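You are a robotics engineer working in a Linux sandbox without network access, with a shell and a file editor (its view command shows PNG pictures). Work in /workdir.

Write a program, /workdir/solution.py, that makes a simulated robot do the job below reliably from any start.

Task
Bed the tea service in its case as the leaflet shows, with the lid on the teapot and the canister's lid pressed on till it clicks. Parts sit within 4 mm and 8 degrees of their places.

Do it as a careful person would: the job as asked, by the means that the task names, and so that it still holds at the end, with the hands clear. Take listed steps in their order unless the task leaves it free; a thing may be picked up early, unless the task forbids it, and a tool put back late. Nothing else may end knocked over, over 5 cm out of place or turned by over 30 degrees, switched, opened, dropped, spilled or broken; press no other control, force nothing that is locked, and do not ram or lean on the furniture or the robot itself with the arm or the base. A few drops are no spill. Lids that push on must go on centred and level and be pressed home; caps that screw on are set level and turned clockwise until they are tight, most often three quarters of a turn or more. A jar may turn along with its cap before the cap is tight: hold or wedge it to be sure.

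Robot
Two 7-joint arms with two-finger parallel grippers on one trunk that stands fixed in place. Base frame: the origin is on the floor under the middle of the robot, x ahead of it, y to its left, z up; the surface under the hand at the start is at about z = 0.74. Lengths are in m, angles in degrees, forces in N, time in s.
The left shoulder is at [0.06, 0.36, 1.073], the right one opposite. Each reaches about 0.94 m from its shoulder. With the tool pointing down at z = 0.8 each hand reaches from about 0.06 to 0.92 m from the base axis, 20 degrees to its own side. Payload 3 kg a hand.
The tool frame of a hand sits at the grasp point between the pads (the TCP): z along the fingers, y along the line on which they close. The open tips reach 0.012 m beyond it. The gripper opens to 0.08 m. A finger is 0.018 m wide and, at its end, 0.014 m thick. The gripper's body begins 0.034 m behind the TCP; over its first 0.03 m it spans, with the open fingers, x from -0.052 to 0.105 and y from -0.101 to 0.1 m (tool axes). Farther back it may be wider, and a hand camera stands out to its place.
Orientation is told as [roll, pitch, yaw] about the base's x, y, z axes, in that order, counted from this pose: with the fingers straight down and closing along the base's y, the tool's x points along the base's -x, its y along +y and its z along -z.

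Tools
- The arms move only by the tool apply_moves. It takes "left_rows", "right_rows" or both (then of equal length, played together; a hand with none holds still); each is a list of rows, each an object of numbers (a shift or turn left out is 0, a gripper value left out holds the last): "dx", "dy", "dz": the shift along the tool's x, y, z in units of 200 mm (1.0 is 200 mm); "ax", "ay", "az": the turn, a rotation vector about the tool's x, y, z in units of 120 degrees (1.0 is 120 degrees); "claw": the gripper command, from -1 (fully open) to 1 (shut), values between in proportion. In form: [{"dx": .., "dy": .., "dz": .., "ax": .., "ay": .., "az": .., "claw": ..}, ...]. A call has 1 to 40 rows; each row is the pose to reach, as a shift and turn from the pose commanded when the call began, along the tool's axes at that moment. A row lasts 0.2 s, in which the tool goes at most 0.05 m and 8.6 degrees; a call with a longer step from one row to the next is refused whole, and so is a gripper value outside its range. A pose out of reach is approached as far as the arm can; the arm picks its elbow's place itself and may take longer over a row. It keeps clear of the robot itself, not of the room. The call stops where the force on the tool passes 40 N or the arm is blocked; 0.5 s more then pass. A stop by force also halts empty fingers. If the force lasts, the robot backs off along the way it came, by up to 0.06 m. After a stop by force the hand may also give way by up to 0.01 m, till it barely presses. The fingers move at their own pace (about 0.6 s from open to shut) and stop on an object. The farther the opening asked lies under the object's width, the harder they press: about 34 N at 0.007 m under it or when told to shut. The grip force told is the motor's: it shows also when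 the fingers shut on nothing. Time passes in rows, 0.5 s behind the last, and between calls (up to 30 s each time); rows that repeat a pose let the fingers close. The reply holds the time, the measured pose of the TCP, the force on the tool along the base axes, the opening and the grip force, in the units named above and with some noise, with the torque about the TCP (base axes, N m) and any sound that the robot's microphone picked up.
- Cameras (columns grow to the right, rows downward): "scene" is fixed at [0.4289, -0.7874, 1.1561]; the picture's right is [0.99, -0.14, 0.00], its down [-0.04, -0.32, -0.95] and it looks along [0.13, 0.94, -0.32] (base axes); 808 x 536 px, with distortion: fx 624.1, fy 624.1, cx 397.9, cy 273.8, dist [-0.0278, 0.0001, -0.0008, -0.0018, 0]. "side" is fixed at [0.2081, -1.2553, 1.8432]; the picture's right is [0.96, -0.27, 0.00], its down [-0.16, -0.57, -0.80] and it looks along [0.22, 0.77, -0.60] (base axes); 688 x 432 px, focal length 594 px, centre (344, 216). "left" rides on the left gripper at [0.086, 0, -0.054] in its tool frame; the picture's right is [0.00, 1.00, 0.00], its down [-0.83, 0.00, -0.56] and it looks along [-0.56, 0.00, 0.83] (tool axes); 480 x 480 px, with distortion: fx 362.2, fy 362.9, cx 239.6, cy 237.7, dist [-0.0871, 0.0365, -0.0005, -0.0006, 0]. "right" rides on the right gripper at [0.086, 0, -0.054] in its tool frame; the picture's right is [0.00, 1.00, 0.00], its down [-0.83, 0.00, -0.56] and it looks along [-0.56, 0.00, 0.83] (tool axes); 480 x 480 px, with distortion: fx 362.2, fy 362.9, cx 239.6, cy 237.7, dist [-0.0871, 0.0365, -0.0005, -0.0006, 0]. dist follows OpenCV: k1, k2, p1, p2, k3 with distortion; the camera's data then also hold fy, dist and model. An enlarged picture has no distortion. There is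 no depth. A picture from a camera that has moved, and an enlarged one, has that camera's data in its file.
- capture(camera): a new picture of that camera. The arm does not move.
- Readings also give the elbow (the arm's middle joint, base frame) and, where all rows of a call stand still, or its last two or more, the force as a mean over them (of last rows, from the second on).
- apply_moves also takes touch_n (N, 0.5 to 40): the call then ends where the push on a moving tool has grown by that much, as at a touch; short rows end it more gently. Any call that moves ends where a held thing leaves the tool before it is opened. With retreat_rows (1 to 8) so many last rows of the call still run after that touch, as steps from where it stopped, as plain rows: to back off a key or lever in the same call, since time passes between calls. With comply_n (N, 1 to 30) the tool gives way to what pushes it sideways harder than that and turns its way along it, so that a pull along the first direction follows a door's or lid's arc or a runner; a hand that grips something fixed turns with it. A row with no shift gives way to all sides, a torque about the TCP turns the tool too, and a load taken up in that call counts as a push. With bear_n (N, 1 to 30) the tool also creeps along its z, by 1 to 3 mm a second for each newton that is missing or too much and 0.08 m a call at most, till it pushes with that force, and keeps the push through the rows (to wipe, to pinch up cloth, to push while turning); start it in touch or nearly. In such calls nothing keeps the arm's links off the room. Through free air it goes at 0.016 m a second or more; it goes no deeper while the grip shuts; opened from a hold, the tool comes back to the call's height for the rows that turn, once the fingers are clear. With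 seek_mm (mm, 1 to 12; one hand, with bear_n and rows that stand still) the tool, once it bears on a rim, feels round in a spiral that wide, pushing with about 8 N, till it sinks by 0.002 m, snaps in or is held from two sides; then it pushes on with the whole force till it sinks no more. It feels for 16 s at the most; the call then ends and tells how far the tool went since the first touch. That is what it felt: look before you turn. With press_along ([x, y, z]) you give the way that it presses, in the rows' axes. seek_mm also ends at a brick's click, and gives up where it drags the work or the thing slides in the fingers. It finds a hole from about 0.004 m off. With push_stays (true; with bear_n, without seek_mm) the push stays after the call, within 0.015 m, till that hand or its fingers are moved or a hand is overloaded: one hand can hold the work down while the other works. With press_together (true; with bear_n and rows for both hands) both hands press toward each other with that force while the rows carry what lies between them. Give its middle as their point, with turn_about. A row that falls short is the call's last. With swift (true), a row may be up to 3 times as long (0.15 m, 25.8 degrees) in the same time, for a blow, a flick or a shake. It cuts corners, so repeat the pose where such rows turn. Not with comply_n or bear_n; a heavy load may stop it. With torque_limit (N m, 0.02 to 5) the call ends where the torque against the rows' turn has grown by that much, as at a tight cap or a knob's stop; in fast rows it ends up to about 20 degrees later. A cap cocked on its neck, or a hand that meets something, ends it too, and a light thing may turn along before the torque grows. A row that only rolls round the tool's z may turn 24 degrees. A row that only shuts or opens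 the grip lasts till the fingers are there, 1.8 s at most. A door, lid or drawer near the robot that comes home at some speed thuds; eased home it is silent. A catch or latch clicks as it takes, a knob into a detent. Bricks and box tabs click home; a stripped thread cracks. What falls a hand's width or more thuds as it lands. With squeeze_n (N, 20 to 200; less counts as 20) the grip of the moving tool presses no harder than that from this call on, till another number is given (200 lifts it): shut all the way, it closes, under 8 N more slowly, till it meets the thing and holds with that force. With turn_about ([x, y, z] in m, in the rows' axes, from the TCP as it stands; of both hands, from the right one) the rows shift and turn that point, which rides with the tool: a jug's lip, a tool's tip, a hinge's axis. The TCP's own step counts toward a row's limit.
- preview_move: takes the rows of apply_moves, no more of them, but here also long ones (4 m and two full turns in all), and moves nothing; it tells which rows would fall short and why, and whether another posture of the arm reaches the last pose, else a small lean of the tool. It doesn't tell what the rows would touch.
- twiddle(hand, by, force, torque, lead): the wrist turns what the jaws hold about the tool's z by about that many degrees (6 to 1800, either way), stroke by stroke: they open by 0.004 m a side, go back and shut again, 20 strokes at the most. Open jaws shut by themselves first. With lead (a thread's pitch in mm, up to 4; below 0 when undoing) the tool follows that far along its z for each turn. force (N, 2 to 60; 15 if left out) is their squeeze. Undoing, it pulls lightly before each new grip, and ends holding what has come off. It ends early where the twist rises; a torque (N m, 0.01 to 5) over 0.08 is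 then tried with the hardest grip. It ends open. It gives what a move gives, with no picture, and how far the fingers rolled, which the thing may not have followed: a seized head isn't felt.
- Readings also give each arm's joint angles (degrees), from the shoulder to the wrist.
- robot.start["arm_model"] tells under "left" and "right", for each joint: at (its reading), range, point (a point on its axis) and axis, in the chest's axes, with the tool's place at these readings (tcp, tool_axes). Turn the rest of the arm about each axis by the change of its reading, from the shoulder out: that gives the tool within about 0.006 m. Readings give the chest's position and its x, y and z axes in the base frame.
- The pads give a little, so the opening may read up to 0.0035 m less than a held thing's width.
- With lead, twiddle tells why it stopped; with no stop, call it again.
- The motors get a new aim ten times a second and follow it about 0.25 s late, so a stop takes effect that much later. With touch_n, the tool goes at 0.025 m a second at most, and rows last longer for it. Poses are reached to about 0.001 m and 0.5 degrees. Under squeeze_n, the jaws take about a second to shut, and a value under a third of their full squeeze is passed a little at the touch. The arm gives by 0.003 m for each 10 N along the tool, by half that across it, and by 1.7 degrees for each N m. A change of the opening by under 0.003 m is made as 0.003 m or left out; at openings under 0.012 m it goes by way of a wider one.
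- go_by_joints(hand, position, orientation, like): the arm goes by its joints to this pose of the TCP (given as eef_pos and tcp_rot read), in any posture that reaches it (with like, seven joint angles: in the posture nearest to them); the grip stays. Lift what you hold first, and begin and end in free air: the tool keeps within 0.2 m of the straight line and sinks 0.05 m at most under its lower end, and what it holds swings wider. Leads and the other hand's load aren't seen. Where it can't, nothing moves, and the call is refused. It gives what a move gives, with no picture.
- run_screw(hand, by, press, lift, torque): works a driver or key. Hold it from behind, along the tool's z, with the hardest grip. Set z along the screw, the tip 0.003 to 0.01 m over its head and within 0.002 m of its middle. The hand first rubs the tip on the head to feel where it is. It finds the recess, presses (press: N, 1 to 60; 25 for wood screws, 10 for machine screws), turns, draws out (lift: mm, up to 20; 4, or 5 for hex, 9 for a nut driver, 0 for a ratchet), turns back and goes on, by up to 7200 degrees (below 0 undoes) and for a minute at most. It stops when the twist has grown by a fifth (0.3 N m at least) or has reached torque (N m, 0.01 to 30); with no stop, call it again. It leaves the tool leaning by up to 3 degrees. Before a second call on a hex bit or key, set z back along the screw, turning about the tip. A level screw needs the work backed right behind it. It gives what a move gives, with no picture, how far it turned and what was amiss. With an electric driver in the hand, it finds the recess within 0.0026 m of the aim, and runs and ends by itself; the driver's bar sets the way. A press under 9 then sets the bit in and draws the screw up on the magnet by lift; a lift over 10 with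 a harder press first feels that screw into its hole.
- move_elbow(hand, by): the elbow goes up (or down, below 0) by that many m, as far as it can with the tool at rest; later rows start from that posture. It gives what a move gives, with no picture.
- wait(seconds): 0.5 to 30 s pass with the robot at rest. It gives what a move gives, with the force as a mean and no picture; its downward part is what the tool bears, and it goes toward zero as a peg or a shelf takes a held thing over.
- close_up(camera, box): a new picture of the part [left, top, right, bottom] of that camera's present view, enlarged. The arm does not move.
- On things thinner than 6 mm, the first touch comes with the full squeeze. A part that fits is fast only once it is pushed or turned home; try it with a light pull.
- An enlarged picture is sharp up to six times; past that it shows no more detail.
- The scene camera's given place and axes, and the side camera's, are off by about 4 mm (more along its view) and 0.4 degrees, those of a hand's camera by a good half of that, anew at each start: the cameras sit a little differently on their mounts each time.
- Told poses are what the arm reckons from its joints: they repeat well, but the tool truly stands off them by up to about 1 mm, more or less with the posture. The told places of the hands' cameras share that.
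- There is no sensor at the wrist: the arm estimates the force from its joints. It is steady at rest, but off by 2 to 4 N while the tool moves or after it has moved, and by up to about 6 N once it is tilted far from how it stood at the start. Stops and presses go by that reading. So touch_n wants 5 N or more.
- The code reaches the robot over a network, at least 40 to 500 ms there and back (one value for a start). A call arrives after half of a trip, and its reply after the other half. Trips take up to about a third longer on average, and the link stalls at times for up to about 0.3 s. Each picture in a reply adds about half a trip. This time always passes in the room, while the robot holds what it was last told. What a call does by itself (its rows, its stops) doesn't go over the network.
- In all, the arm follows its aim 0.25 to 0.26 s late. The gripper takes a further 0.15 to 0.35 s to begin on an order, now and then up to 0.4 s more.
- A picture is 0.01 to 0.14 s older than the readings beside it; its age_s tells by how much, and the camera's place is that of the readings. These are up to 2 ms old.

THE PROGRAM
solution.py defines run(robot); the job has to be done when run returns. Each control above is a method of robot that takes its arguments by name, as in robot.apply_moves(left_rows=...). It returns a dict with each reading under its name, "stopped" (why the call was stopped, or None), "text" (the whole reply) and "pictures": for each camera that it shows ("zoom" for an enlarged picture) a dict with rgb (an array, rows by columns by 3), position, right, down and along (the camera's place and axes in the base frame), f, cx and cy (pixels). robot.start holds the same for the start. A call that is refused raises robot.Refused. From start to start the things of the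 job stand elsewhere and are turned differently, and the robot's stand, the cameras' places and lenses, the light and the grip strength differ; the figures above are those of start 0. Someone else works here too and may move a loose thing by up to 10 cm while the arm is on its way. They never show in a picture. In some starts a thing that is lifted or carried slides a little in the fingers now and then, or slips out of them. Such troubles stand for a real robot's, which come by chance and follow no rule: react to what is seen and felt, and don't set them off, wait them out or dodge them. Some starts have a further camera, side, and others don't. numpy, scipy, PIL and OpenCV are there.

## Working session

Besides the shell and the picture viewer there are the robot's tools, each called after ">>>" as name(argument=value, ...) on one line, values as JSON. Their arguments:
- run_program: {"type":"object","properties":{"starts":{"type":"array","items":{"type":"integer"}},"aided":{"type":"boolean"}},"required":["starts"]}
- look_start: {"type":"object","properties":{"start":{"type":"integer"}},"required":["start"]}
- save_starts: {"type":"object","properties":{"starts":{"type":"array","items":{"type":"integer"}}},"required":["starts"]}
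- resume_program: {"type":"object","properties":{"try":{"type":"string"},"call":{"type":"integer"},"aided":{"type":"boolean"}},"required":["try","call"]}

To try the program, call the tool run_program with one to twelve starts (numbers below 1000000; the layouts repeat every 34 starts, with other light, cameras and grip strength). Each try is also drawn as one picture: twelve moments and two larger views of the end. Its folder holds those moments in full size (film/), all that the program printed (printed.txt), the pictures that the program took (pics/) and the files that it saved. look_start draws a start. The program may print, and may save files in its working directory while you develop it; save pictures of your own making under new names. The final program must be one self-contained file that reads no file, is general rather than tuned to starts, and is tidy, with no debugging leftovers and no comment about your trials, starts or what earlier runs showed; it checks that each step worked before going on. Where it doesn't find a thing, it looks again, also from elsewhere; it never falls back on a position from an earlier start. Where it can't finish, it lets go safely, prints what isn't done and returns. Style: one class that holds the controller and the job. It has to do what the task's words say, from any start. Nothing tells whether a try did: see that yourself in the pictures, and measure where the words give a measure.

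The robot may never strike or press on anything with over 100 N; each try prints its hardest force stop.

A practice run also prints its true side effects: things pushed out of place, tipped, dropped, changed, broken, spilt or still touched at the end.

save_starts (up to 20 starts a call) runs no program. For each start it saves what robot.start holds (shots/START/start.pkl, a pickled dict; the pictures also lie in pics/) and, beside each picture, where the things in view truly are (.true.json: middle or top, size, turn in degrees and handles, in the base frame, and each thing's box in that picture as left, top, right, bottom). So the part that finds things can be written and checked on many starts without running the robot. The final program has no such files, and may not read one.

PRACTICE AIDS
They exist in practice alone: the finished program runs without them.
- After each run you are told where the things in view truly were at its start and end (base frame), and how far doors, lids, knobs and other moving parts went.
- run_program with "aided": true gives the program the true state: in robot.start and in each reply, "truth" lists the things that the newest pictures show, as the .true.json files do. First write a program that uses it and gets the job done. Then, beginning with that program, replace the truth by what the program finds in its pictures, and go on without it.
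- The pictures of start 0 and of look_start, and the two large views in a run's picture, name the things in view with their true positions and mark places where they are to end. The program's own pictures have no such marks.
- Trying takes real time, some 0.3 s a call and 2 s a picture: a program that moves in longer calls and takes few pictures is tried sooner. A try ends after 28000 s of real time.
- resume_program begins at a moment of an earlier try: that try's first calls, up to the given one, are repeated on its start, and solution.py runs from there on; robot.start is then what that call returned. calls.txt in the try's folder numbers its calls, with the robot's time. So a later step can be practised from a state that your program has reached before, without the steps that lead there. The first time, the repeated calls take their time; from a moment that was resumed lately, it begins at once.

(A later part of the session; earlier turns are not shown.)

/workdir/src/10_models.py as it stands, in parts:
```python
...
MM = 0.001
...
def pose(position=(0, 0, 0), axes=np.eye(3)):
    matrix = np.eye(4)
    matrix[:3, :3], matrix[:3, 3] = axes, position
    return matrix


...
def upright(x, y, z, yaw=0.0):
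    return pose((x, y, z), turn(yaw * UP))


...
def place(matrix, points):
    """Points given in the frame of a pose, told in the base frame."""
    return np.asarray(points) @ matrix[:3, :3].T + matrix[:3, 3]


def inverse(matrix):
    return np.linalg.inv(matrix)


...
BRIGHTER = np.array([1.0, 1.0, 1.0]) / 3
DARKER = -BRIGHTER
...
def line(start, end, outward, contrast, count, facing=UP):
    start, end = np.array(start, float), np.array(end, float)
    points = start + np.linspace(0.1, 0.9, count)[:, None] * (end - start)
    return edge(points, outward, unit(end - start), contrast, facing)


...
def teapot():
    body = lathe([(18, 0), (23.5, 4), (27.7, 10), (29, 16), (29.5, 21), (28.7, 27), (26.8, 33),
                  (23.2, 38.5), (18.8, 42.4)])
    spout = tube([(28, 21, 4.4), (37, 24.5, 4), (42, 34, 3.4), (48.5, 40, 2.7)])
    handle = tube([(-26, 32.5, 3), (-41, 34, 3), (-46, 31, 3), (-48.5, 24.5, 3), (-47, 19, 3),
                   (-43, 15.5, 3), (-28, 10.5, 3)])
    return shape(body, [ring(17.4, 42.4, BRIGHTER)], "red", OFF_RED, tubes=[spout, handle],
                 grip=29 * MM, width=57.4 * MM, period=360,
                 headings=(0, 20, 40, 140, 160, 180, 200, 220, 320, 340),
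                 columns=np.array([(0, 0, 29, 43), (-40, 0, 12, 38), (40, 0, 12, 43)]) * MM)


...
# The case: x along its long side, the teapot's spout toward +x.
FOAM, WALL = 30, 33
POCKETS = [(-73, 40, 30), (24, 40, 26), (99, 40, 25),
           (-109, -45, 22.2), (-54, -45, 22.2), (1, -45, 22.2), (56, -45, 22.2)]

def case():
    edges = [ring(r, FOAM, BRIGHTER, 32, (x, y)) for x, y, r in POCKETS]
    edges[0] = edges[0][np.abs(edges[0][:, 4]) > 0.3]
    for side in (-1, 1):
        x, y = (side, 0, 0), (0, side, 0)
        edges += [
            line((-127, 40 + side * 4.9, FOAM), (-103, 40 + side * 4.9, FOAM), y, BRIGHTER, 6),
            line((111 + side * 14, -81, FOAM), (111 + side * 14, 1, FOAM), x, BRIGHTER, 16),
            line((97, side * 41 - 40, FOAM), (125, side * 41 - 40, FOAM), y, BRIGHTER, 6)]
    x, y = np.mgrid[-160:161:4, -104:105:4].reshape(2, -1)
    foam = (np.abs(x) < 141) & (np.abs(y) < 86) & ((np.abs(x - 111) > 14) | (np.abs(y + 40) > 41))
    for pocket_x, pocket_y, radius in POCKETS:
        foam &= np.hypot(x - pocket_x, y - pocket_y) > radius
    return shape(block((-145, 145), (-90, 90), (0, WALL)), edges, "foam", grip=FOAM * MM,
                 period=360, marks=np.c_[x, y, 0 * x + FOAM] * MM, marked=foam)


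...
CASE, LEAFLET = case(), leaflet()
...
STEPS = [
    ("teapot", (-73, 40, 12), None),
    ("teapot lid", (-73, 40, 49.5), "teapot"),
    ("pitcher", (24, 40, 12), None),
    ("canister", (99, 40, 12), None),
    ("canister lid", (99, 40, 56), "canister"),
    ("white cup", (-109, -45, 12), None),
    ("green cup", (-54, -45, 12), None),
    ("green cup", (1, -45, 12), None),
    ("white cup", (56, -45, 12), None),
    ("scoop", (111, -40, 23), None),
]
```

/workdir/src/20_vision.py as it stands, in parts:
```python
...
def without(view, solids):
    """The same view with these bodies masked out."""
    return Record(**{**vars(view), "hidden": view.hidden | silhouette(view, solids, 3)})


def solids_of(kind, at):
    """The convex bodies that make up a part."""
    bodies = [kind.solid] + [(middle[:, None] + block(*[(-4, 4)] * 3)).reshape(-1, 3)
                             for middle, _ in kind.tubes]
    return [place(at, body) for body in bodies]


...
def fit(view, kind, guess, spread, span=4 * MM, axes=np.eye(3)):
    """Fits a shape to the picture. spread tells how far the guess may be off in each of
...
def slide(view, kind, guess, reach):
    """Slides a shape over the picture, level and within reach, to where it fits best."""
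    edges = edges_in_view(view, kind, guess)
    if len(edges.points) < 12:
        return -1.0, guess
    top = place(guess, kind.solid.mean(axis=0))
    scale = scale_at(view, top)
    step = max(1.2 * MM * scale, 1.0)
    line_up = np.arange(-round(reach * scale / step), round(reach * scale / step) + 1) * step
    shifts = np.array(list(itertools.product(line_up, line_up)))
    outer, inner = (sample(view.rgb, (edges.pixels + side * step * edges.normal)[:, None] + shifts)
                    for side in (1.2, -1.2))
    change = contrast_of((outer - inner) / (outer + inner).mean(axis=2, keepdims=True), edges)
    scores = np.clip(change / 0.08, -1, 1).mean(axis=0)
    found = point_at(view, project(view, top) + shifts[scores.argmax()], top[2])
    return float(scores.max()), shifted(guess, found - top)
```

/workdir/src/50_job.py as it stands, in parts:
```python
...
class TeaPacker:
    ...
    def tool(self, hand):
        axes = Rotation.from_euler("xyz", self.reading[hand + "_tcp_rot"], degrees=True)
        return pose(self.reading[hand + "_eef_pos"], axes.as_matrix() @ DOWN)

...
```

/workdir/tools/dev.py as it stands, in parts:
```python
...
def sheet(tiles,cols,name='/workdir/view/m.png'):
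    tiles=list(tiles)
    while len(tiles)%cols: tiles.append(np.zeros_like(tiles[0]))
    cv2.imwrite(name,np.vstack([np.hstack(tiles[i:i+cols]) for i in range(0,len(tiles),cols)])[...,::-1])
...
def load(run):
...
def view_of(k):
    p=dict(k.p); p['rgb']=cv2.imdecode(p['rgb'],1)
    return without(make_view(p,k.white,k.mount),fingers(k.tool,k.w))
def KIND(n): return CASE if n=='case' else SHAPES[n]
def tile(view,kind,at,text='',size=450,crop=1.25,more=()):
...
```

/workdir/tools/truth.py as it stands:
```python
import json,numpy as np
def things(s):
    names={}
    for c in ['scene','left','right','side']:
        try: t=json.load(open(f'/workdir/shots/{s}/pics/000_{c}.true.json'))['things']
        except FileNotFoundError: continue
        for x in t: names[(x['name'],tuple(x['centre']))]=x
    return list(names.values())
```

```bash
cd /workdir; ls runs | tail -20; ls runs/010_start1 | head -20; cat runs/010_start7/log.txt | cut -c1-330 | head -60; cat tools/dev.py tools/show.py tools/odd.py tools/t_plan.py tools/t_case.py
```

```text
003_start0
004_start0
005_start0
006_start34
006_start35
006_start36
007_start0
008_start0
009_start0
010_start1
010_start3
010_start6
010_start7
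calls.txt
film
film.png
log.pkl
log.txt
pics
printed.txt
solution.py
20 take_stock: True views4 case [570.0, 74.0, 740.0] y-9.0 t0.0 leaflet [974.0, 42.0, 740.0] y-90.0 t0.0 white cup:1.00 canister lid:0.97 white cup:0.93 teapot:0.90 green cup:0.89 scoop:0.86 teapot lid:0.77 canister:0.73 green cup:0.62 pitcher:0.56 missing []
37 calibrate: right [1.6, 1.8, -0.1] [-0.04, 0.05, 0.04] case [570.1, 73.9, 740.0] y-8.5 t0.0 q[1.0, 1.0, 1.0]
61 calibrate: left [0.7, -1.6, 0.6] [0.05, -0.07, -0.12] case [569.6, 75.0, 740.0] y-8.0 t0.0 q[1.0, 1.0, 1.0]
61 plan: == step 0 teapot at [700.7, 406.2, 740.0] y162.8 t0.0 -> left cost 0.8 polar [0.64, 4.13, 0.77, 63.67, 0.0, 0.0] spot False
64 follow_part: #10 True teapot q0.77 sh1.00 d[-0.7, 0.2, 0.0] t0.0 ERR[-0.3, 0.9, -0.5] tt0 dy-0 both[0.77, 0.63]
70 follow_part: #11 True teapot q0.68 sh0.77 d[-0.3, -0.0, 0.0] t0.0 ERR[1.3, 1.6, -0.5] tt0 dy-0 both[0.68, 0.48]
72 follow_part: #12 True teapot q0.68 sh0.80 d[-0.2, -0.1, 0.0] t0.0 ERR[1.1, 1.6, -0.5] tt0 dy-0 both[0.68, 0.49]
83 follow_held: #13 True teapot q0.65 sh0.72 d[2.4, 1.1, 0.7] t0.5 ERR[1.0, -0.3, 0.2] tt0 dy0 q0 0.45 ERR[1.0, -0.3, 0.2] tt0 dy0 in hand [2.9, 0.3, 28.0]
83 follow_case: #13 True case q1.00 sh0.24 d[0.0, -0.6, 0.0] t0.0 ERR[1.6, -0.5, 0.5] tt0 dy-0
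86 follow_held: #14 True teapot q0.73 sh0.71 d[0.1, 0.1, -0.1] t0.2 ERR[1.6, -0.7, 0.1] tt1 dy-0 q0 0.74 ERR[1.6, -0.7, 0.1] tt1 dy-0 in hand [3.0, 0.3, 28.1]
86 follow_case: #14 True case q1.00 sh0.11 d[-0.2, 0.1, 0.0] t0.0 ERR[1.5, -0.4, 0.5] tt0 dy-0
92 play: left ok=False miss[-0.1, -0.1, 3.7] F[2.3, 1.4, -0.4] w0.0574 {'touch_n': 7.0} stopped in row 12 (left hand): the force on the tool changed by as much as was asked; the commanded pose now lies on the row's line, as far along as the tool got
92 play: left ok=False miss[0.1, -0.1, 0.1] F[2.2, -1.5, -3.9] w0.0674 {} stops so far: 1, the hardest at 40 N stopped in row 1 (left hand): the force on the tool passed its limit at 40 N (the readings are from after the stop); the commanded pose is now the measured one
94 follow_case: #15 True case q0.59 sh0.32 d[0.1, 0.2, 0.0] t0.0 ERR[1.6, -0.3, 0.5] tt0 dy-0
94 follow_bedded: #15 False teapot q0.09 sh1.00 d[-0.1, 0.5, -0.0] t0.2 ERR[1.8, 0.2, -71.5] tt0 dy-1
94 plan: == step 1 teapot lid at [819.7, -173.3, 740.0] y-0.0 t0.0 -> right cost 1.4 polar [0.78, 13.81, 0.77, 31.19, 0.0, 0.0] spot False
107 follow_part: #16 True teapot lid q0.80 sh1.00 d[-0.9, -0.8, 0.0] t0.0 ERR[0.6, -1.6, 0.5] tt0
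114 follow_part: #17 True teapot lid q0.82 sh0.83 d[1.3, 0.4, 0.0] t0.0 ERR[0.6, -1.1, 0.5] tt0
121 follow_held: #18 True teapot lid q0.77 sh0.71 d[0.9, -0.0, 0.5] t0.6 ERR[1.5, -0.9, -0.0] tt0 q0 0.70 ERR[1.0, -1.0, -0.5] tt0 in hand [1.1, -0.1, 25.6]
121 follow_case: #18 True case q1.00 sh0.27 d[0.0, -1.4, 0.0] t0.0 ERR[1.7, -1.7, 0.5] tt0 dy-0
121 follow_bedded: #18 False teapot q0.16 sh0.67 d[0.4, 0.3, -0.1] t0.2 ERR[133.7, -516.1, -247.6] tt1 dy-146
124 follow_held: #19 True teapot lid q0.74 sh0.69 d[-0.1, 0.2, -0.0] t1.4 ERR[0.8, -0.6, -0.3] tt0 q0 0.77 ERR[0.9, -0.7, -0.2] tt0 in hand [1.3, -0.2, 25.6]
124 follow_case: #19 True case q1.00 sh0.20 d[-0.1, -0.0, -0.0] t0.0 ERR[1.5, -1.7, 0.5] tt0 dy-0
124 follow_bedded: #19 False teapot q0.13 sh0.53 d[-0.0, 0.1, 0.0] t0.1 ERR[133.2, -516.2, -247.5] tt1 dy-146
130 follow_case: #20 True case q1.00 sh0.27 d[-0.1, -0.1, -0.0] t0.0 ERR[1.4, -1.8, 0.5] tt0 dy-0
130 follow_bedded: #20 False teapot lid q0.29 sh1.00 d[-0.4, 0.5, 0.3] t0.4 ERR[3.7, 0.0, 38.3] tt0
130 plan: == step 2 pitcher at [629.6, -224.1, 740.0] y0.0 t0.0 -> right cost 0.6 polar [0.59, 13.42, 0.78, 1.58, 0.0, 0.0] spot False
135 follow_part: #21 True pitcher q0.74 sh1.00 d[-1.5, -0.3, 0.0] t0.0 ERR[1.0, -0.9, 0.0] tt0
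141 follow_part: #22 True pitcher q0.77 sh0.88 d[-1.0, -1.5, 0.0] t0.0 ERR[0.9, -0.9, 0.0] tt0
148 follow_held: #23 True pitcher q0.85 sh0.66 d[0.1, 0.4, -0.6] t0.6 ERR[0.4, -0.5, -0.6] tt0 q0 0.61 ERR[0.4, -0.5, -0.6] tt0 in hand [-1.2, -0.5, 41.3]
148 follow_case: #23 True case q1.00 sh0.53 d[0.2, 1.0, 0.0] t0.0 ERR[1.6, -0.8, 0.5] tt0 dy-0
152 follow_held: #24 True pitcher q0.90 sh0.67 d[0.3, -0.2, 0.2] t0.2 ERR[0.5, -0.1, -0.2] tt0 q0 0.90 ERR[0.1, 0.1, -0.3] tt0 in hand [-1.5, -0.5, 41.2]
152 follow_case: #24 True case q1.00 sh0.32 d[-0.2, -0.0, 0.1] t0.0 ERR[1.5, -0.8, 0.6] tt0 dy-0
160 follow_case: #25 True case q1.00 sh0.45 d[-1.3, -0.4, -0.0] t0.0 ERR[2.1, -0.2, 0.5] tt0 dy-0
160 follow_bedded: #25 True pitcher q0.80 sh1.00 d[-0.6, -0.5, -0.5] t0.5 ERR[1.0, -0.4, -0.5] tt0
160 plan: == step 3 canister at [922.3, -269.3, 740.0] y-0.0 t0.0 -> right cost 15.8 polar [0.87, 6.01, 0.78, 128.99, -0.0, 30.0] spot [720.0, -150.0, 740.0] y-90.0 t0.0
165 follow_part: #26 True canister q0.78 sh1.00 d[1.5, -0.6, 0.0] t0.0 ERR[0.9, -1.1, 0.0] tt0
171 follow_part: #27 True canister q0.93 sh1.00 d[0.7, -0.0, 0.0] t0.0 ERR[0.4, -1.1, 0.0] tt0
178 follow_held: #28 True canister q0.85 sh0.72 d[0.2, 1.0, 0.6] t0.3 ERR[0.8, -0.9, 1.2] tt0 q0 0.65 ERR[0.8, -0.9, 1.2] tt0 in hand [-20.4, -0.2, 36.3]
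186 plan: == step 3 canister at [720.0, -150.0, 740.0] y-90.0 t0.0 -> right cost 0.7 polar [0.69, 17.65, 0.78, 12.35, 0.0, 0.0] spot False
189 follow_part: #29 True canister q0.74 sh1.00 d[-0.1, 0.1, 0.0] t0.0 ERR[0.7, -0.6, 0.0] tt0
195 follow_part: #30 True canister q0.97 sh1.00 d[0.3, 1.5, 0.0] t0.0 ERR[1.0, 0.9, 0.0] tt0
197 follow_part: #31 True canister q0.96 sh1.00 d[0.4, 1.6, 0.0] t0.0 ERR[1.0, 0.7, 0.0] tt0
205 follow_held: #32 True canister q0.94 sh0.78 d[-1.6, 0.1, 0.8] t0.2 ERR[1.3, -1.1, 1.3] tt0 q0 0.83 ERR[2.1, -1.2, 0.5] tt0 in hand [0.8, 0.0, 39.8]
205 follow_case: #32 True case q1.00 sh0.30 d[0.3, 0.7, -0.0] t0.0 ERR[2.5, 0.4, 0.5] tt0 dy-0
208 follow_held: #33 True canister q0.98 sh0.78 d[-0.5, 0.1, 1.2] t0.2 ERR[1.3, -1.1, 1.1] tt0 q0 0.79 ERR[1.3, -1.1, 1.1] tt0 in hand [1.3, 0.2, 38.6]
208 follow_case: #33 True case q1.00 sh0.17 d[0.2, -0.0, 0.0] t0.0 ERR[2.7, 0.4, 0.5] tt0 dy-0
214 play: right ok=False miss[-2.1, 0.8, 3.2] F[1.9, -0.2, 2.8] w0.0469 {'touch_n': 7.0} stops so far: 1, the hardest at 40 N stopped in row 12 (right hand): the force on the tool changed by as much as was asked; the commanded pose now lies on the row's line, as far along as the tool got
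216 follow_case: #34 True case q1.00 sh0.22 d[-1.5, -0.1, -0.0] t0.0 ERR[2.1, 0.3, 0.5] tt0 dy-0
216 follow_bedded: #34 True canister q0.64 sh1.00 d[-0.9, 0.1, -0.2] t0.3 ERR[2.0, -1.4, -0.2] tt0
216 plan: == step 4 canister lid at [788.5, 247.5, 740.0] y0.0 t0.0 -> left cost 0.6 polar [0.74, -8.78, 0.75, -6.22, 0.0, 0.0] spot False
230 play: left ok=True miss[-0.6, -0.1, -0.9] F[-0.2, -1.6, -1.3] w0.0673 {} heard: thud stops so far: 1, the hardest at 40 N
230 follow_part: #35 True canister lid q0.86 sh1.00 d[0.1, 1.0, 0.0] t0.0 ERR[0.9, 0.5, 0.5] tt0
236 follow_part: #36 True canister lid q0.91 sh1.00 d[-1.0, 1.4, 0.0] t0.0 ERR[1.0, 0.1, 0.5] tt0
242 follow_held: #37 True canister lid q0.95 sh0.73 d[0.3, 0.2, 0.3] t0.3 ERR[0.8, 0.4, 0.7] tt0 q0 0.91 ERR[0.9, -0.0, 0.5] tt0 in hand [-0.6, 0.2, 13.9]
242 follow_case: #37 True case q1.00 sh0.18 d[0.1, 0.3, -0.0] t0.0 ERR[2.2, 0.7, 0.5] tt0 dy-0
242 follow_bedded: #37 True canister q0.65 sh0.79 d[-0.8, 0.3, 0.0] t0.3 ERR[2.0, -0.5, 0.0] tt0
244 follow_held: #38 True canister lid q0.95 sh0.73 d[-0.1, 0.6, -0.2] t0.3 ERR[0.3, 0.4, 0.0] tt0 q0 0.84 ERR[0.1, 0.1, 0.1] tt0 in hand [-0.2, 0.3, 14.0]
244 follow_case: #38 True case q1.00 sh0.15 d[-0.3, -0.0, -0.0] t0.0 ERR[1.9, 0.6, 0.5] tt0 dy-0
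244 follow_bedded: #38 True canister q0.53 sh0.68 d[-0.8, -0.1, -0.1] t0.2 ERR[1.8, -0.7, -0.1] tt0
import glob,pickle,sys,numpy as np,cv2
sys.path.insert(0,'/workdir/tools')
exec(''.join(open(f).read() for f in sorted(glob.glob('/workdir/src/*.py'))))
def overlay(view,items,crop=None,k=3,size=None):
    im=np.clip(view.rgb*(150/np.median(view.rgb)),0,255).astype(np.uint8); im[view.hidden>0]//=2
    im=cv2.resize(im,None,fx=k,fy=k,interpolation=cv2.INTER_CUBIC); allp=[]
    for kind,at in items:
        e=edges_in_view(view,kind,at)
        if not len(e.points): continue
        sc=scale_at(view,place(at,kind.grip*UP)); fine=max(.5*MM*sc,1); o,s=seek_edges(view,e,2*fine); allp.append(e.pixels)
        for p,oo,ss in zip(e.pixels,o,s):
            c=(0,255,0) if abs(oo)<fine and ss>.04 else (255,255,0) if abs(oo)<fine and ss>.02 else (255,0,255)
            cv2.circle(im,tuple(int(round(v)) for v in (p+.5)*k-.5),max(1,k//2),c,-1)
    if crop and allp:
        P=np.vstack(allp); c=(P.min(0)+P.max(0))/2; w=min(239,np.ptp(P,axis=0).max()*.5*crop); c=np.clip(c,w,480-w)
        a=((c-w)*k).astype(int); b=((c+w)*k).astype(int); im=im[a[1]:b[1],a[0]:b[0]]
    if size: im=cv2.resize(im,(size,size),interpolation=cv2.INTER_AREA)
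    return np.ascontiguousarray(im)
def label(im,t):
    for i,l in enumerate(t.split('\n')): cv2.putText(im,l,(3,14+14*i),0,.45,(0,0,0),3); cv2.putText(im,l,(3,14+14*i),0,.45,(255,255,255),1)
    return im
def sheet(tiles,cols,name='/workdir/view/m.png'):
    tiles=list(tiles)
    while len(tiles)%cols: tiles.append(np.zeros_like(tiles[0]))
    cv2.imwrite(name,np.vstack([np.hstack(tiles[i:i+cols]) for i in range(0,len(tiles),cols)])[...,::-1])
def R0pose(last,h): return pose(last[h+'_eef_pos'],Rotation.from_euler('xyz',last[h+'_tcp_rot'],degrees=True).as_matrix()@np.diag([-1.,1,-1]))
def fingers_dev(T,w):
    out=[]
    for s in(-1,1):
        y=w/2/MM
        out+=[place(T,block((-9.5,9.5),(s*(y-.5),s*(y+15)),(-9,12.5))),place(T,np.vstack([block((-10,10),(s*(y+6),s*(y+15)),(-6,)),block((-11,11),(s*(y+11),s*(y+28)),(-30,-45))]))]
    return out
def load(run):
    d=glob.glob(f'/workdir/runs/{run:03d}_*')[0] if isinstance(run,int) else run
    L=pickle.load(open(d+'/log.pkl','rb')); looks={}; 
    for e in L:
        if e[0]=='look':
            _,no,hand,p,white,mount,tool,w,truth,t=e
            looks[no]=Record(no=no,hand=hand,p=p,white=white,mount=mount,tool=tool,w=w,truth=truth,t=t,fits=[],ctx=ctx)
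        elif e[0]=='fit' and e[1] in looks: looks[e[1]].fits.append(Record(name=e[2],guess=e[3],pose=e[4],q=e[5],spread=e[6]))
        elif e[0]=='enter' and e[1]!='play': ctx=e[1]
        elif not looks: ctx=''
    return L,looks
def view_of(k):
    p=dict(k.p); p['rgb']=cv2.imdecode(p['rgb'],1)
    return without(make_view(p,k.white,k.mount),fingers(k.tool,k.w))
def KIND(n): return CASE if n=='case' else SHAPES[n]
def tile(view,kind,at,text='',size=450,crop=1.25,more=()):
    P=project(view,np.vstack(solids_of(kind,at))); c=(P.min(0)+P.max(0))/2; w=min(300,np.ptp(P,axis=0).max()*.5*crop)
    k=size/(2*w); M=np.array([[k,0,size/2-k*c[0]],[0,k,size/2-k*c[1]]])
    rgb=view.rgb*(135/np.median(view.rgb)); rgb[view.hidden>0]*=.6
    im=cv2.warpAffine(np.clip(rgb,0,255).astype(np.uint8),M,(size,size),flags=cv2.INTER_CUBIC)
    for kind,at in [(kind,at),*more]:
      e=edges_in_view(view,kind,at)
      if len(e.points):
        fine=max(.5*MM*scale_at(view,place(at,kind.grip*UP)),1); o,s=seek_edges(view,e,2*fine)
        for p,oo,ss in zip(e.pixels,o,s):
            col=(0,255,0) if abs(oo)<fine and ss>.04 else (255,255,0) if abs(oo)<fine and ss>.02 else (255,0,255)
            cv2.circle(im,tuple(int(round(v*16)) for v in M@np.r_[p,1]),24,col,-1,cv2.LINE_AA,4)
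    return label(im,text)
from dev import *
tiles=[]; cache={}
for a in sys.argv[1:]:
    if a.startswith('@'):
        r,s=a[1:].split(','); L,K=load(f'/workdir/runs/{int(r):03d}_start{s}'); tag=s; continue
    no,_,name=a.partition(':'); k=K[int(no)]; v=view_of(k)
    F=[f for f in k.fits if (f.name.startswith(name) if name else f.name!='case')]
    if not F or name=='raw':
        tiles.append(label(cv2.resize(cv2.imdecode(k.p['rgb'],1),(400,400)),f's{tag} #{no}')); continue
    f=max([g for g in F if g.name==F[0].name],key=lambda f:f.q)
    tiles.append(tile(v,KIND(f.name),f.pose,f's{tag} #{no} {f.name} q{f.q:.2f}',size=400))
sheet(tiles,4)
import re,sys,glob
for d in sorted(glob.glob(f'/workdir/runs/{int(sys.argv[1]):03d}_*')):
    if len(sys.argv)>2 and d.split('start')[1] not in sys.argv[2:]: continue
    print('##',d.split('/')[-1]); step=''
    for l in open(d+'/log.txt'):
        l=l.rstrip().replace('; the commanded pose now lies on the row\'s line, as far along as the tool got','').replace(': the force on the tool changed by as much as was asked','')
        if ' plan:' in l: step=re.search(r'step \d',l).group(0); 
        odd=any(k in l for k in('False ','lose','Error','Stopped','Trace','heard','None','NOTE')) and 'spot False' not in l and 'stopped in row' not in l
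        m=re.findall(r'ERR(\[.*?\])',l)
        if m:
            e=eval(m[-1]); odd|=max(map(abs,e[:2]))>1.9 or abs(e[2])>1.9
        m=re.search(r'miss(\[.*?\])',l)
        if m: odd|=(abs(eval(m.group(1))[2])>3.5 or 'touch_n' not in l or 'left the' in l) and not re.search(r"touch_n': (18|32)",l)
        if 'heard: snap' in l and 'stopped: ' not in l and '40' not in l[-200:]: odd=False
        if odd: print(step[5:],'|',l[:250])
from dev import *
from truth import things
from t_find import NM
import time
def job_for(s,rng=None):
    j=TeaPacker.__new__(TeaPacker); j.loose=[]; j.bedded={}; j.held=None; j.leaflet=None; cups=['white cup','green cup']*2
    for t in things(s):
        n=NM.get(t['name']); at=upright(*t['centre'][:2],TABLE,t['yaw'])
        if n=='case': j.case=at
        elif t['name']=='leaflet': j.leaflet=at@upright(0,-.0965,0)
        else:
            n=cups.pop() if n=='cup' else n; j.loose.append(Record(name=n,kind=SHAPES[n],pose=at))
    return j
if __name__=='__main__':
  for s in range(int(sys.argv[1]),int(sys.argv[2])):
    j=job_for(s); out=[]; t0=time.time()
    for step,(name,_,_) in enumerate(STEPS):
        pl=[(j.plan(p,step),p) for p in j.loose if p.name==name]; ok=[x for x in pl if x[0]]
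        if not ok: out.append(f'{name}:NONE{np.round(pl[0][1].pose[:2,3],2)}'); part=pl[0][1]
        else:
            plan,part=min(ok,key=lambda x:x[0].cost); pol=to_polar(plan.hand,part.pose@plan.grip)
            out.append(f'{plan.hand[0]}{plan.cost:.0f}'+(f'({name} r{pol[0]:.2f} tw{pol[3]:.0f} {pol[4]:.0f}/{pol[5]:.0f})' if plan.spot is not None else ''))
        j.loose=[p for p in j.loose if p is not part]; j.bedded[step]=inverse(j.case)@j.seat(step)
    print(s,' '.join(out),f'{time.time()-t0:.0f}s',flush=True)
from dev import *
def B(p):
    P=p[:21].reshape(7,3); E=[ring(r,FOAM,BRIGHTER,32,(x,y)) for x,y,r in P]; E[0]=E[0][np.abs(E[0][:,4])>.3]
    sx,sy,hw,hl,slot,wx,wy,wz=p[21:]
    for s in(-1,1):
        x,y=(s,0,0),(0,s,0)
        E+=[line((-127,P[0,1]+s*slot,FOAM),(-103,P[0,1]+s*slot,FOAM),y,BRIGHTER,6),line((sx+s*hw,-81,FOAM),(sx+s*hw,1,FOAM),x,BRIGHTER,16),line((97,sy+s*hl,FOAM),(125,sy+s*hl,FOAM),y,BRIGHTER,6)]
        for z,f in((FOAM,-1),(wz,1)):
            E+=[line((s*wx,-90,z),(s*wx,90,z),x,DARKER,16,np.array(x)*f),line((-150,s*wy,z),(150,s*wy,z),y,DARKER,24,np.array(y)*f)]
    return shape(CASE.solid,E,'foam',grip=.03,period=360)
p0=np.r_[np.ravel(POCKETS),111,-40,14,41,4.9,141.5,86.5,33.]
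for d in sorted(glob.glob('/workdir/runs/009_*')+glob.glob('/workdir/runs/010_*')):
    L,K=load(d); D=[(view_of(k),[f for f in k.fits if f.name=='case'][0].pose) for n,k in K.items() if k.ctx=='calibrate' or (n<11 and any(f.name=='case' for f in k.fits))]
    p=p0.copy(); n=len(p); off=np.zeros((len(D),6)); at=lambda i,o: nudged(D[i][1],o,np.eye(3),D[i][1][:3,3])
    for span in(2,1.5,1,1):
        k=B(p); H=np.zeros((n+6*len(D),)*2); g=np.zeros(len(H)); ks=[B(p+.02*e) for e in np.eye(n)]
        for i,(v,_) in enumerate(D):
            A=at(i,off[i]); e=edges_in_view(v,k,A); sc=scale_at(v,place(A,k.grip*UP))*MM; o,s=seek_edges(v,e,max(2,span*sc)); J=np.zeros((len(o),len(H)))
            m=np.linalg.norm(e.points[:,None]-k.edges[None,:,:3],axis=2).argmin(1)
            for j,kk in enumerate(ks): J[:,j]=np.sum((project(v,place(A,kk.edges[m,:3]))-e.pixels)*e.normal,1)/.02
            for j in range(6): J[:,n+6*i+j]=np.sum((project(v,place(at(i,off[i]+.01*np.eye(6)[j]),e.points))-e.pixels)*e.normal,1)/.01
            w=np.clip(s/.08,0,1)*(s>.02)/(1+(o/(sc*span*.5))**2)**2/(sc*.4)**2; H+=J.T*w@J; g+=J.T@(w*o)
        pr=np.r_[np.full(n,1.),np.tile([.2,.2,1,10,10,1],len(D))]; st=np.linalg.solve(H+np.diag(pr),g-pr*np.r_[p-p0,off.ravel()]); p+=st[:n]; off+=st[n:].reshape(-1,6)
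    print(d[-7:],len(D),p.round(1).tolist())
```

View /workdir/start0/pics/000_scene.png

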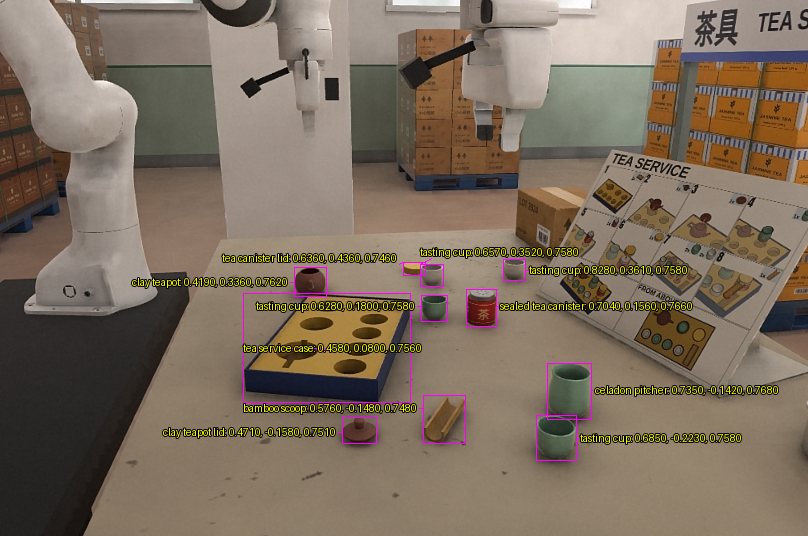

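```bash
cd /workdir; python - <<'E'
import re
p='src/10_models.py'; s=open(p).read()
s=s.replace('''POCKETS = [(-73, 40, 30), (24, 40, 26), (99, 40, 25),
           (-109, -45, 22.2), (-54, -45, 22.2), (1, -45, 22.2), (56, -45, 22.2)]''','''POCKETS = [(-72, 40, 30), (25, 40, 26), (100, 40, 25),
           (-108, -45, 22), (-53, -45, 22), (2, -45, 22), (57, -45, 22)]''')
s=s.replace('''        x, y = (side, 0, 0), (0, side, 0)
        edges += [
            line((-127, 40 + side * 4.9, FOAM), (-103, 40 + side * 4.9, FOAM), y, BRIGHTER, 6),
            line((111 + side * 14, -81, FOAM), (111 + side * 14, 1, FOAM), x, BRIGHTER, 16),
            line((97, side * 41 - 40, FOAM), (125, side * 41 - 40, FOAM), y, BRIGHTER, 6)]
''','''        x, y = np.array([(side, 0, 0), (0, side, 0)])
        edges += [
            line((-126, 40 + side * 4.9, FOAM), (-102, 40 + side * 4.9, FOAM), y, BRIGHTER, 6),
            line((112 + side * 14, -81, FOAM), (112 + side * 14, 1, FOAM), x, BRIGHTER, 16),
            line((98, side * 41 - 40, FOAM), (126, side * 41 - 40, FOAM), y, BRIGHTER, 6)]
        for z, way in ((FOAM, -1), (WALL, 1)):
            edges += [line((side * 142, -90, z), (side * 142, 90, z), x, DARKER, 16, way * x),
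                      line((-150, side * 87, z), (150, side * 87, z), y, DARKER, 24, way * y)]
''')
s=s.replace("FOAM, WALL = 30, 33","FOAM, WALL = 30, 32.5")
s=s.replace("(np.abs(x) < 141) & (np.abs(y) < 86) & ((np.abs(x - 111) > 14)","(np.abs(x) < 142) & (np.abs(y) < 87) & ((np.abs(x - 112) > 14)")
for a,b in (('(-73, 40, 12)','(-72, 40, 12)'),('(-73, 40, 49.5)','(-72, 40, 49.5)'),('(24, 40, 12)','(25, 40, 12)'),('(99, 40, 12)','(100, 40, 12)'),('(99, 40, 56)','(100, 40, 56)'),('(-109, -45, 12)','(-108, -45, 12)'),('(-54, -45, 12)','(-53, -45, 12)'),('(1, -45, 12)','(2, -45, 12)'),('(56, -45, 12)','(57, -45, 12)'),('(111, -40, 23)','(112, -40, 23)')):
    assert a in s; s=s.replace(a,b)
s=s.replace("grip=29 * MM, width=57.4","grip=30 * MM, width=57.4")
open(p,'w').write(s)
p='src/20_vision.py'; s=open(p).read()
s=s.replace('''    step = max(1.2 * MM * scale, 1.0)
    line_up = np.arange(-round(reach * scale / step), round(reach * scale / step) + 1) * step
''','''    step = max(min(reach / 8, 1.2 * MM) * scale, 1.0)
    line_up = np.arange(-round(reach * scale / step), round(reach * scale / step) + 1) * step
''')
open(p,'w').write(s)
E
cat > tools/t_held.py <<'E'
from dev import *
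import time
TN={'teapot': 'clay teapot', 'teapot lid': 'clay teapot lid', 'pitcher': 'celadon pitcher', 'canister': 'sealed tea canister', 'canister lid': 'tea canister lid', 'scoop': 'bamboo scoop', 'white cup': 'tasting cup', 'green cup': 'tasting cup', 'case': 'tea service case'}
def terr(k,name,at):
    T=[t for t in k.truth if t['name']==TN[name]]
    if not T: return None
    c=place(at,[0,0,T[0]['size'][2]/2]); t=min(T,key=lambda t:np.linalg.norm(c-t['centre'])); return (c-t['centre'])*1000
def held_looks(pats):
    for d in sorted(sum((glob.glob(f'/workdir/runs/{p}_*') for p in pats),[])):
        L,K=load(d); ctx=[]; last=None
        for e in L:
            if e[0]=='look': last=e[1]
            if e[0]=='enter' and e[1]=='follow_held' and K[last].fits: yield d.split('/')[-1],K[last]
if __name__=='__main__':
  R={}
  for d,k in held_looks(sys.argv[1:]):
    f=k.fits[0]; kind=KIND(f.name); v=view_of(k); axes=k.tool[:3,:3]; yaw=1 if kind.period else .01
    cf=[g for g in k.fits if g.name=='case']
    if not cf or f.name=='case': continue
    out=[]
    for variant in range(4):
        t0=time.time()
        if variant==0: r=fit(v,kind,f.guess,(1,.3,.3,.1,.1,yaw),2*MM,axes)
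        if variant==1: r=fit(v,kind,slide(v,kind,f.guess,3.5*MM)[1],(1.5,1.5,.5,.1,.1,yaw),1.2*MM,axes)
        if variant==2: r=fit(v,kind,slide(v,kind,f.guess,3.5*MM)[1],(1.5,1.5,1.2,.1,.1,yaw),1.2*MM,axes)
        if variant==3: r=fit(v,kind,slide(v,kind,f.guess,3.5*MM)[1],(2,2,1.2,.5,1,2*yaw),1.5*MM,axes)
        dt=time.time()-t0
        v2=without(v,solids_of(kind,r.pose)); c=fit(v2,CASE,cf[0].pose@upright(-.001,0,0),(2,2,.3 if variant<2 else 1,.1,.1,.5),3*MM)
        e=terr(k,f.name,r.pose); ec=terr(k,'case',c.pose)
        if e is None or ec is None or c.quality<.5: continue
        R.setdefault(f.name,{}).setdefault(variant,[]).append(np.r_[r.quality,axes.T@(e-ec),c.quality,dt])
  np.set_printoptions(precision=2,suppress=True,linewidth=200)
  for n,V in R.items():
    for va,a in V.items():
        a=np.array(a); print(f'{n:13}',va,len(a),'q',a[:,0].mean().round(2),a[:,0].min().round(2),'mean',a[:,1:4].mean(0),'sd',a[:,1:4].std(0),'caseq',a[:,4].min().round(2),a[:,5].mean().round(3))
E
cd tools; python t_held.py 009 010
```

```text
teapot        0 10 q 0.61 0.41 mean [-1.25 -0.01  0.55] sd [1.45 0.62 0.51] caseq 0.84 0.012
teapot        1 10 q 0.68 0.58 mean [-0.91  0.3   0.4 ] sd [1.21 0.67 0.44] caseq 0.84 0.015
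teapot        2 10 q 0.69 0.63 mean [-0.8   0.33  0.4 ] sd [1.1  0.7  0.38] caseq 0.91 0.015
teapot        3 10 q 0.69 0.64 mean [-0.67  0.32  0.35] sd [1.08 0.71 0.37] caseq 0.91 0.015
teapot lid    0 10 q 0.57 0.37 mean [-0.04  0.32  0.77] sd [0.46 1.08 0.25] caseq 0.91 0.006
teapot lid    1 10 q 0.56 0.34 mean [ 0.85 -0.43  0.7 ] sd [0.76 1.19 0.24] caseq 0.91 0.008
teapot lid    2 10 q 0.59 0.34 mean [ 0.8  -0.32  0.66] sd [0.72 1.15 0.33] caseq 0.91 0.008
teapot lid    3 10 q 0.59 0.32 mean [ 0.73 -0.33  0.7 ] sd [0.71 1.07 0.26] caseq 0.91 0.008
pitcher       0 13 q 0.58 0.3 mean [-0.98  0.74  0.58] sd [1.65 1.07 0.34] caseq 0.84 0.007
pitcher       1 13 q 0.75 0.49 mean [ 0.1  -0.15  0.68] sd [0.73 0.38 0.33] caseq 0.84 0.008
pitcher       2 13 q 0.77 0.49 mean [-0.06 -0.12  0.78] sd [0.75 0.36 0.48] caseq 0.95 0.008
pitcher       3 13 q 0.86 0.77 mean [-0.42 -0.09  0.8 ] sd [0.76 0.4  0.42] caseq 0.95 0.008
canister      0 12 q 0.8 0.64 mean [-0.38  0.07 -0.01] sd [0.67 1.08 0.58] caseq 0.85 0.007
canister      1 12 q 0.87 0.65 mean [-0.23 -0.13 -0.12] sd [0.61 0.83 0.53] caseq 0.85 0.01
canister      2 12 q 0.91 0.65 mean [-0.09 -0.11 -0.29] sd [0.52 0.83 0.41] caseq 0.85 0.009
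canister      3 12 q 0.96 0.93 mean [-0.06 -0.11 -0.4 ] sd [0.49 0.83 0.33] caseq 0.85 0.01
canister lid  0 11 q 0.78 0.16 mean [0.18 0.08 0.24] sd [0.38 0.63 0.32] caseq 0.76 0.006
canister lid  1 11 q 0.88 0.26 mean [-0.24  0.02  0.19] sd [1.78 1.14 0.31] caseq 0.76 0.008
canister lid  2 11 q 0.88 0.38 mean [-0.25  0.05  0.2 ] sd [1.83 1.02 0.37] caseq 0.78 0.008
canister lid  3 11 q 0.89 0.41 mean [-0.3   0.08  0.23] sd [1.93 0.92 0.33] caseq 0.78 0.008
white cup     0 18 q 0.74 0.49 mean [-0.04  0.04  0.51] sd [0.54 0.83 0.43] caseq 0.65 0.007
white cup     1 18 q 0.86 0.68 mean [0.11 0.2  0.47] sd [0.42 0.51 0.46] caseq 0.65 0.009
white cup     2 18 q 0.86 0.7 mean [0.09 0.21 0.55] sd [0.35 0.52 0.55] caseq 0.66 0.009
white cup     3 18 q 0.85 0.67 mean [0.05 0.21 0.58] sd [0.35 0.52 0.55] caseq 0.66 0.009
green cup     0 16 q 0.75 0.42 mean [-0.34  0.25  0.84] sd [0.85 0.48 0.55] caseq 0.66 0.007
green cup     1 16 q 0.86 0.58 mean [-0.36  0.13  0.8 ] sd [1.39 0.5  0.53] caseq 0.66 0.009
green cup     2 16 q 0.84 0.58 mean [-0.3   0.13  0.88] sd [1.29 0.5  0.56] caseq 0.68 0.009
green cup     3 16 q 0.84 0.58 mean [-0.35  0.12  0.9 ] sd [1.3  0.51 0.57] caseq 0.68 0.009
scoop         0 5 q 0.65 0.24 mean [-0.11 -0.11  0.83] sd [0.66 0.62 0.5 ] caseq 0.52 0.005
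scoop         1 5 q 0.83 0.78 mean [-0.18  0.05  0.82] sd [0.62 0.34 0.46] caseq 0.52 0.006
scoop         2 5 q 0.83 0.78 mean [-0.13  0.04  0.8 ] sd [0.55 0.31 0.43] caseq 0.54 0.006
scoop         3 5 q 0.83 0.78 mean [-0.26  0.04  0.93] sd [0.54 0.31 0.46] caseq 0.54 0.006
```

```bash
cd /workdir/tools; cat > t_held2.py <<'E'
from t_held import *
np.set_printoptions(precision=1,suppress=True,linewidth=200)
tiles=[]
for d,k in held_looks(sys.argv[2:]):
    f=k.fits[0]; kind=KIND(f.name); v=view_of(k); axes=k.tool[:3,:3]; yaw=1 if kind.period else .01
    cf=[g for g in k.fits if g.name=='case']
    if not cf or f.name not in sys.argv[1].split(','): continue
    r=fit(v,kind,slide(v,kind,f.guess,3.5*MM)[1],(2,2,1.2,.5,1,2*yaw),1.5*MM,axes)
    v2=without(v,solids_of(kind,r.pose)); c=fit(v2,CASE,cf[0].pose@upright(-.001,0,0),(2,2,1,.1,.1,.5),3*MM)
    e=terr(k,f.name,r.pose); ec=terr(k,'case',c.pose)
    if e is None or ec is None: continue
    rel=axes.T@(e-ec)
    print(d,k.no,f.name,f'q{r.quality:.2f} cq{c.quality:.2f} n{len(getattr(c,"points",[]))}','rel',rel,'part',axes.T@e,'case',axes.T@ec,'in hand',(inverse(k.tool)@r.pose)[:3,3]*1000,'z',round(k.tool[2,3],3))
    if np.abs(rel[:2]).max()>1.2: tiles.append(tile(v,kind,r.pose,f'{d} #{k.no} q{r.quality:.2f}\n{rel}',size=400,crop=1.8,more=[(CASE,c.pose)]))
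sheet(tiles[:12],4)
E
python t_held2.py "teapot,teapot lid,canister,canister lid" 009 010
```

```text
009_start0 13 teapot q0.68 cq1.00 n103 rel [ 0.  -0.9 -0.1] part [-0.3  0.5 -0.7] case [-0.4  1.4 -0.6] in hand [ 1.4  0.4 28.4] z 0.854
009_start0 14 teapot q0.71 cq1.00 n48 rel [ 0.4 -0.7  0.5] part [-0.   0.5  0.1] case [-0.5  1.2 -0.4] in hand [ 1.5  0.5 28.1] z 0.806
009_start0 18 teapot lid q0.48 cq0.94 n191 rel [1.7 1.4 0.7] part [ 1.9  0.9 -0.1] case [ 0.1 -0.5 -0.8] in hand [ 3.9  1.1 26.9] z 0.854
009_start0 19 teapot lid q0.43 cq0.96 n183 rel [1.6 0.8 1.1] part [1.6 0.3 0.4] case [-0.  -0.5 -0.8] in hand [ 3.  -0.  27.3] z 0.832
009_start0 33 canister q0.98 cq0.97 n117 rel [-0.2  0.4  0.3] part [-0.7  0.5 -0.5] case [-0.5  0.  -0.8] in hand [-2.3 -0.  41.2] z 0.866
009_start0 34 canister q0.98 cq0.97 n93 rel [ 0.4  0.5 -0.5] part [-0.1  0.3 -1.4] case [-0.4 -0.2 -0.9] in hand [-1.8 -0.3 41.3] z 0.819
009_start0 38 canister lid q0.85 cq0.81 n147 rel [-0.1  0.5  0.3] part [-0.5  0.3 -0.8] case [-0.4 -0.1 -1.1] in hand [ 0.9  0.3 14.5] z 0.84
009_start0 39 canister lid q0.82 cq0.87 n125 rel [0.5 0.6 0.6] part [ 0.2  0.2 -0.4] case [-0.3 -0.4 -1. ] in hand [ 1.1 -0.2 14.7] z 0.827
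010_start1 14 teapot q0.67 cq0.91 n64 rel [-1.6  1.7  0.7] part [-2.5  2.3 -0.2] case [-0.8  0.6 -0.9] in hand [ 0.3  1.5 28.4] z 0.854
010_start1 15 teapot q0.64 cq1.00 n36 rel [-2.1  0.1 -0.3] part [-2.7  0.9 -0.9] case [-0.6  0.7 -0.7] in hand [ 0.2  1.  28.5] z 0.807
010_start1 19 teapot lid q0.65 cq0.93 n115 rel [0.4 0.2 0.8] part [ 0.4 -1.1  0.1] case [ 0.  -1.3 -0.7] in hand [ 2.5 -1.7 26.3] z 0.853
010_start1 20 teapot lid q0.68 cq0.93 n80 rel [ 0.5 -0.3  0.6] part [ 0.7 -2.1  0.1] case [ 0.2 -1.8 -0.5] in hand [ 2.5 -1.8 26.3] z 0.831
010_start1 30 canister q0.98 cq0.87 n108 rel [-0.6  0.5 -0.5] part [-0.  -0.8 -0.6] case [ 0.6 -1.3 -0.1] in hand [ 3.  -0.8 42.3] z 0.869
010_start1 31 canister q0.99 cq0.86 n82 rel [-0.6  0.6  0.1] part [-0.1 -1.3 -0.1] case [ 0.5 -1.9 -0.3] in hand [ 2.8 -1.2 42.1] z 0.822
010_start1 32 canister q0.95 cq0.87 n77 rel [-1.   0.3 -0.6] part [-0.2 -1.4 -0.7] case [ 0.8 -1.7 -0.2] in hand [ 3.3 -1.  42. ] z 0.821
010_start1 36 canister lid q0.93 cq0.78 n92 rel [-0.2  1.2  0.3] part [-0.4  1.  -0.6] case [-0.1 -0.2 -0.9] in hand [-4.   0.9 13.4] z 0.838
010_start1 37 canister lid q0.93 cq0.82 n80 rel [ 0.   0.9 -0.1] part [-0.1  1.  -0.8] case [-0.1  0.1 -0.7] in hand [-3.5  1.3 13.2] z 0.824
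010_start1 38 canister lid q0.41 cq0.78 n83 rel [-6.3 -2.5 -0.5] part [-6.2 -2.1 -1.3] case [ 0.1  0.4 -0.8] in hand [-9.3 -1.2 12.9] z 0.825
010_start3 16 teapot q0.64 cq1.00 n65 rel [-0.5  0.6  0.7] part [-0.4  1.3 -0.1] case [ 0.1  0.7 -0.8] in hand [ 1.7  0.4 28.6] z 0.854
010_start3 17 teapot q0.72 cq1.00 n25 rel [ 0.6  0.6 -0.2] part [ 0.5  1.2 -1. ] case [-0.   0.5 -0.8] in hand [ 3.3  0.2 28.4] z 0.806
010_start3 21 teapot lid q0.32 cq0.96 n116 rel [ 1.9 -2.6  0.6] part [ 2.  -2.2 -0.4] case [ 0.1  0.4 -1. ] in hand [ 1.2 -1.5 25.7] z 0.851
010_start3 22 teapot lid q0.67 cq0.94 n93 rel [ 0.4 -0.2  0.6] part [ 0.4  0.  -0.2] case [ 0.   0.2 -0.8] in hand [-0.4  0.4 25.5] z 0.828
010_start3 31 canister q0.99 cq0.88 n120 rel [-0.1  0.6 -0.3] part [ 0.4 -0.7 -0.8] case [ 0.5 -1.3 -0.5] in hand [ 1.  -0.9 43.5] z 0.871
010_start3 32 canister q0.94 cq0.88 n81 rel [ 0.5  0.1 -1. ] part [ 1.6 -0.9 -1.4] case [ 1.1 -1.  -0.4] in hand [ 1.5 -1.  43.2] z 0.824
010_start3 33 canister q0.93 cq0.85 n79 rel [ 0.7 -0.2 -0.7] part [ 1.6 -1.3 -1.2] case [ 0.9 -1.  -0.5] in hand [ 1.5 -0.9 43. ] z 0.821
010_start3 37 canister lid q0.96 cq0.80 n105 rel [0.6 0.3 0.1] part [ 1.5 -0.9 -0.4] case [ 0.8 -1.2 -0.5] in hand [-0.1 -0.7 14.5] z 0.84
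010_start3 38 canister lid q0.96 cq0.85 n94 rel [ 0.4 -0.1  0.5] part [ 1.2 -1.4  0. ] case [ 0.8 -1.3 -0.5] in hand [-0.3 -1.1 14.5] z 0.827
010_start6 12 teapot q0.73 cq0.99 n116 rel [-2.4  0.2  0.5] part [-2.6  0.2 -0.1] case [-0.2 -0.1 -0.6] in hand [-1.2 -0.4 28.9] z 0.854
010_start6 13 teapot q0.73 cq1.00 n67 rel [-1.6  0.3  0.6] part [-1.6  0.1  0.1] case [ 0.  -0.2 -0.5] in hand [-0.5  0.1 29. ] z 0.807
010_start6 17 teapot lid q0.61 cq0.91 n114 rel [-0.2 -0.3  0.9] part [ 0.5 -1.  -0.1] case [ 0.7 -0.8 -1. ] in hand [ 0.1  0.  25.8] z 0.851
010_start6 18 teapot lid q0.65 cq0.95 n97 rel [0.6 0.  0.1] part [ 2.  -0.7 -0.7] case [ 1.4 -0.7 -0.9] in hand [ 0.9 -0.7 25.3] z 0.828
010_start6 30 canister q0.93 cq0.96 n117 rel [-0.3  0.2 -0.5] part [ 0.9 -0.2 -1.4] case [ 1.2 -0.4 -0.8] in hand [-0.1 -1.  41.7] z 0.868
010_start6 31 canister q0.96 cq0.93 n110 rel [ 0.  -0.8 -0.5] part [ 1.2 -1.1 -1.5] case [ 1.2 -0.3 -1.1] in hand [ 0.  -0.6 41.5] z 0.82
010_start6 35 canister lid q0.99 cq0.81 n91 rel [0.9 0.3 0.3] part [-0.1  0.1 -0.2] case [-1.  -0.3 -0.5] in hand [-0.7  0.1 14.1] z 0.84
010_start6 36 canister lid q0.98 cq0.83 n82 rel [0.6 0.2 0.7] part [-0.5  0.1  0. ] case [-1.2 -0.1 -0.7] in hand [-1.  -0.1 13.9] z 0.826
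010_start7 13 teapot q0.70 cq1.00 n72 rel [-0.1  0.3  0.6] part [ 0.3  1.  -0. ] case [ 0.3  0.6 -0.6] in hand [ 2.2  0.5 28.2] z 0.854
010_start7 14 teapot q0.73 cq1.00 n34 rel [0.5 1.  0.6] part [ 0.9  1.5 -0. ] case [ 0.3  0.5 -0.6] in hand [ 2.9  0.4 28.1] z 0.807
010_start7 18 teapot lid q0.72 cq1.00 n121 rel [ 0.3 -1.3  0.9] part [ 1.4 -0.2  0.6] case [ 1.2  1.2 -0.4] in hand [ 1.2 -0.8 25.7] z 0.85
010_start7 19 teapot lid q0.74 cq1.00 n95 rel [ 0.1 -1.   0.6] part [1.1 0.2 0.3] case [ 1.   1.2 -0.3] in hand [ 1.2 -0.3 25.7] z 0.827
010_start7 32 canister q0.95 cq0.90 n111 rel [ 0.2 -1.7 -0.5] part [-1.3 -1.2 -1.1] case [-1.5  0.5 -0.6] in hand [ 1.3  0.3 39.2] z 0.863
010_start7 33 canister q0.97 cq0.88 n71 rel [ 0.3 -1.8 -0.2] part [-1.4 -1.2 -0.9] case [-1.7  0.6 -0.7] in hand [ 1.1  0.2 38.9] z 0.817
010_start7 37 canister lid q0.96 cq0.79 n87 rel [-0.3 -0.2 -0. ] part [-0.5  1.1 -0.7] case [-0.3  1.3 -0.7] in hand [-0.5  0.7 13.7] z 0.839
010_start7 38 canister lid q0.95 cq0.83 n79 rel [ 0.5 -0.2  0.3] part [ 0.3  0.9 -0.2] case [-0.2  1.1 -0.5] in hand [ 0.1  0.9 13.9] z 0.826
```

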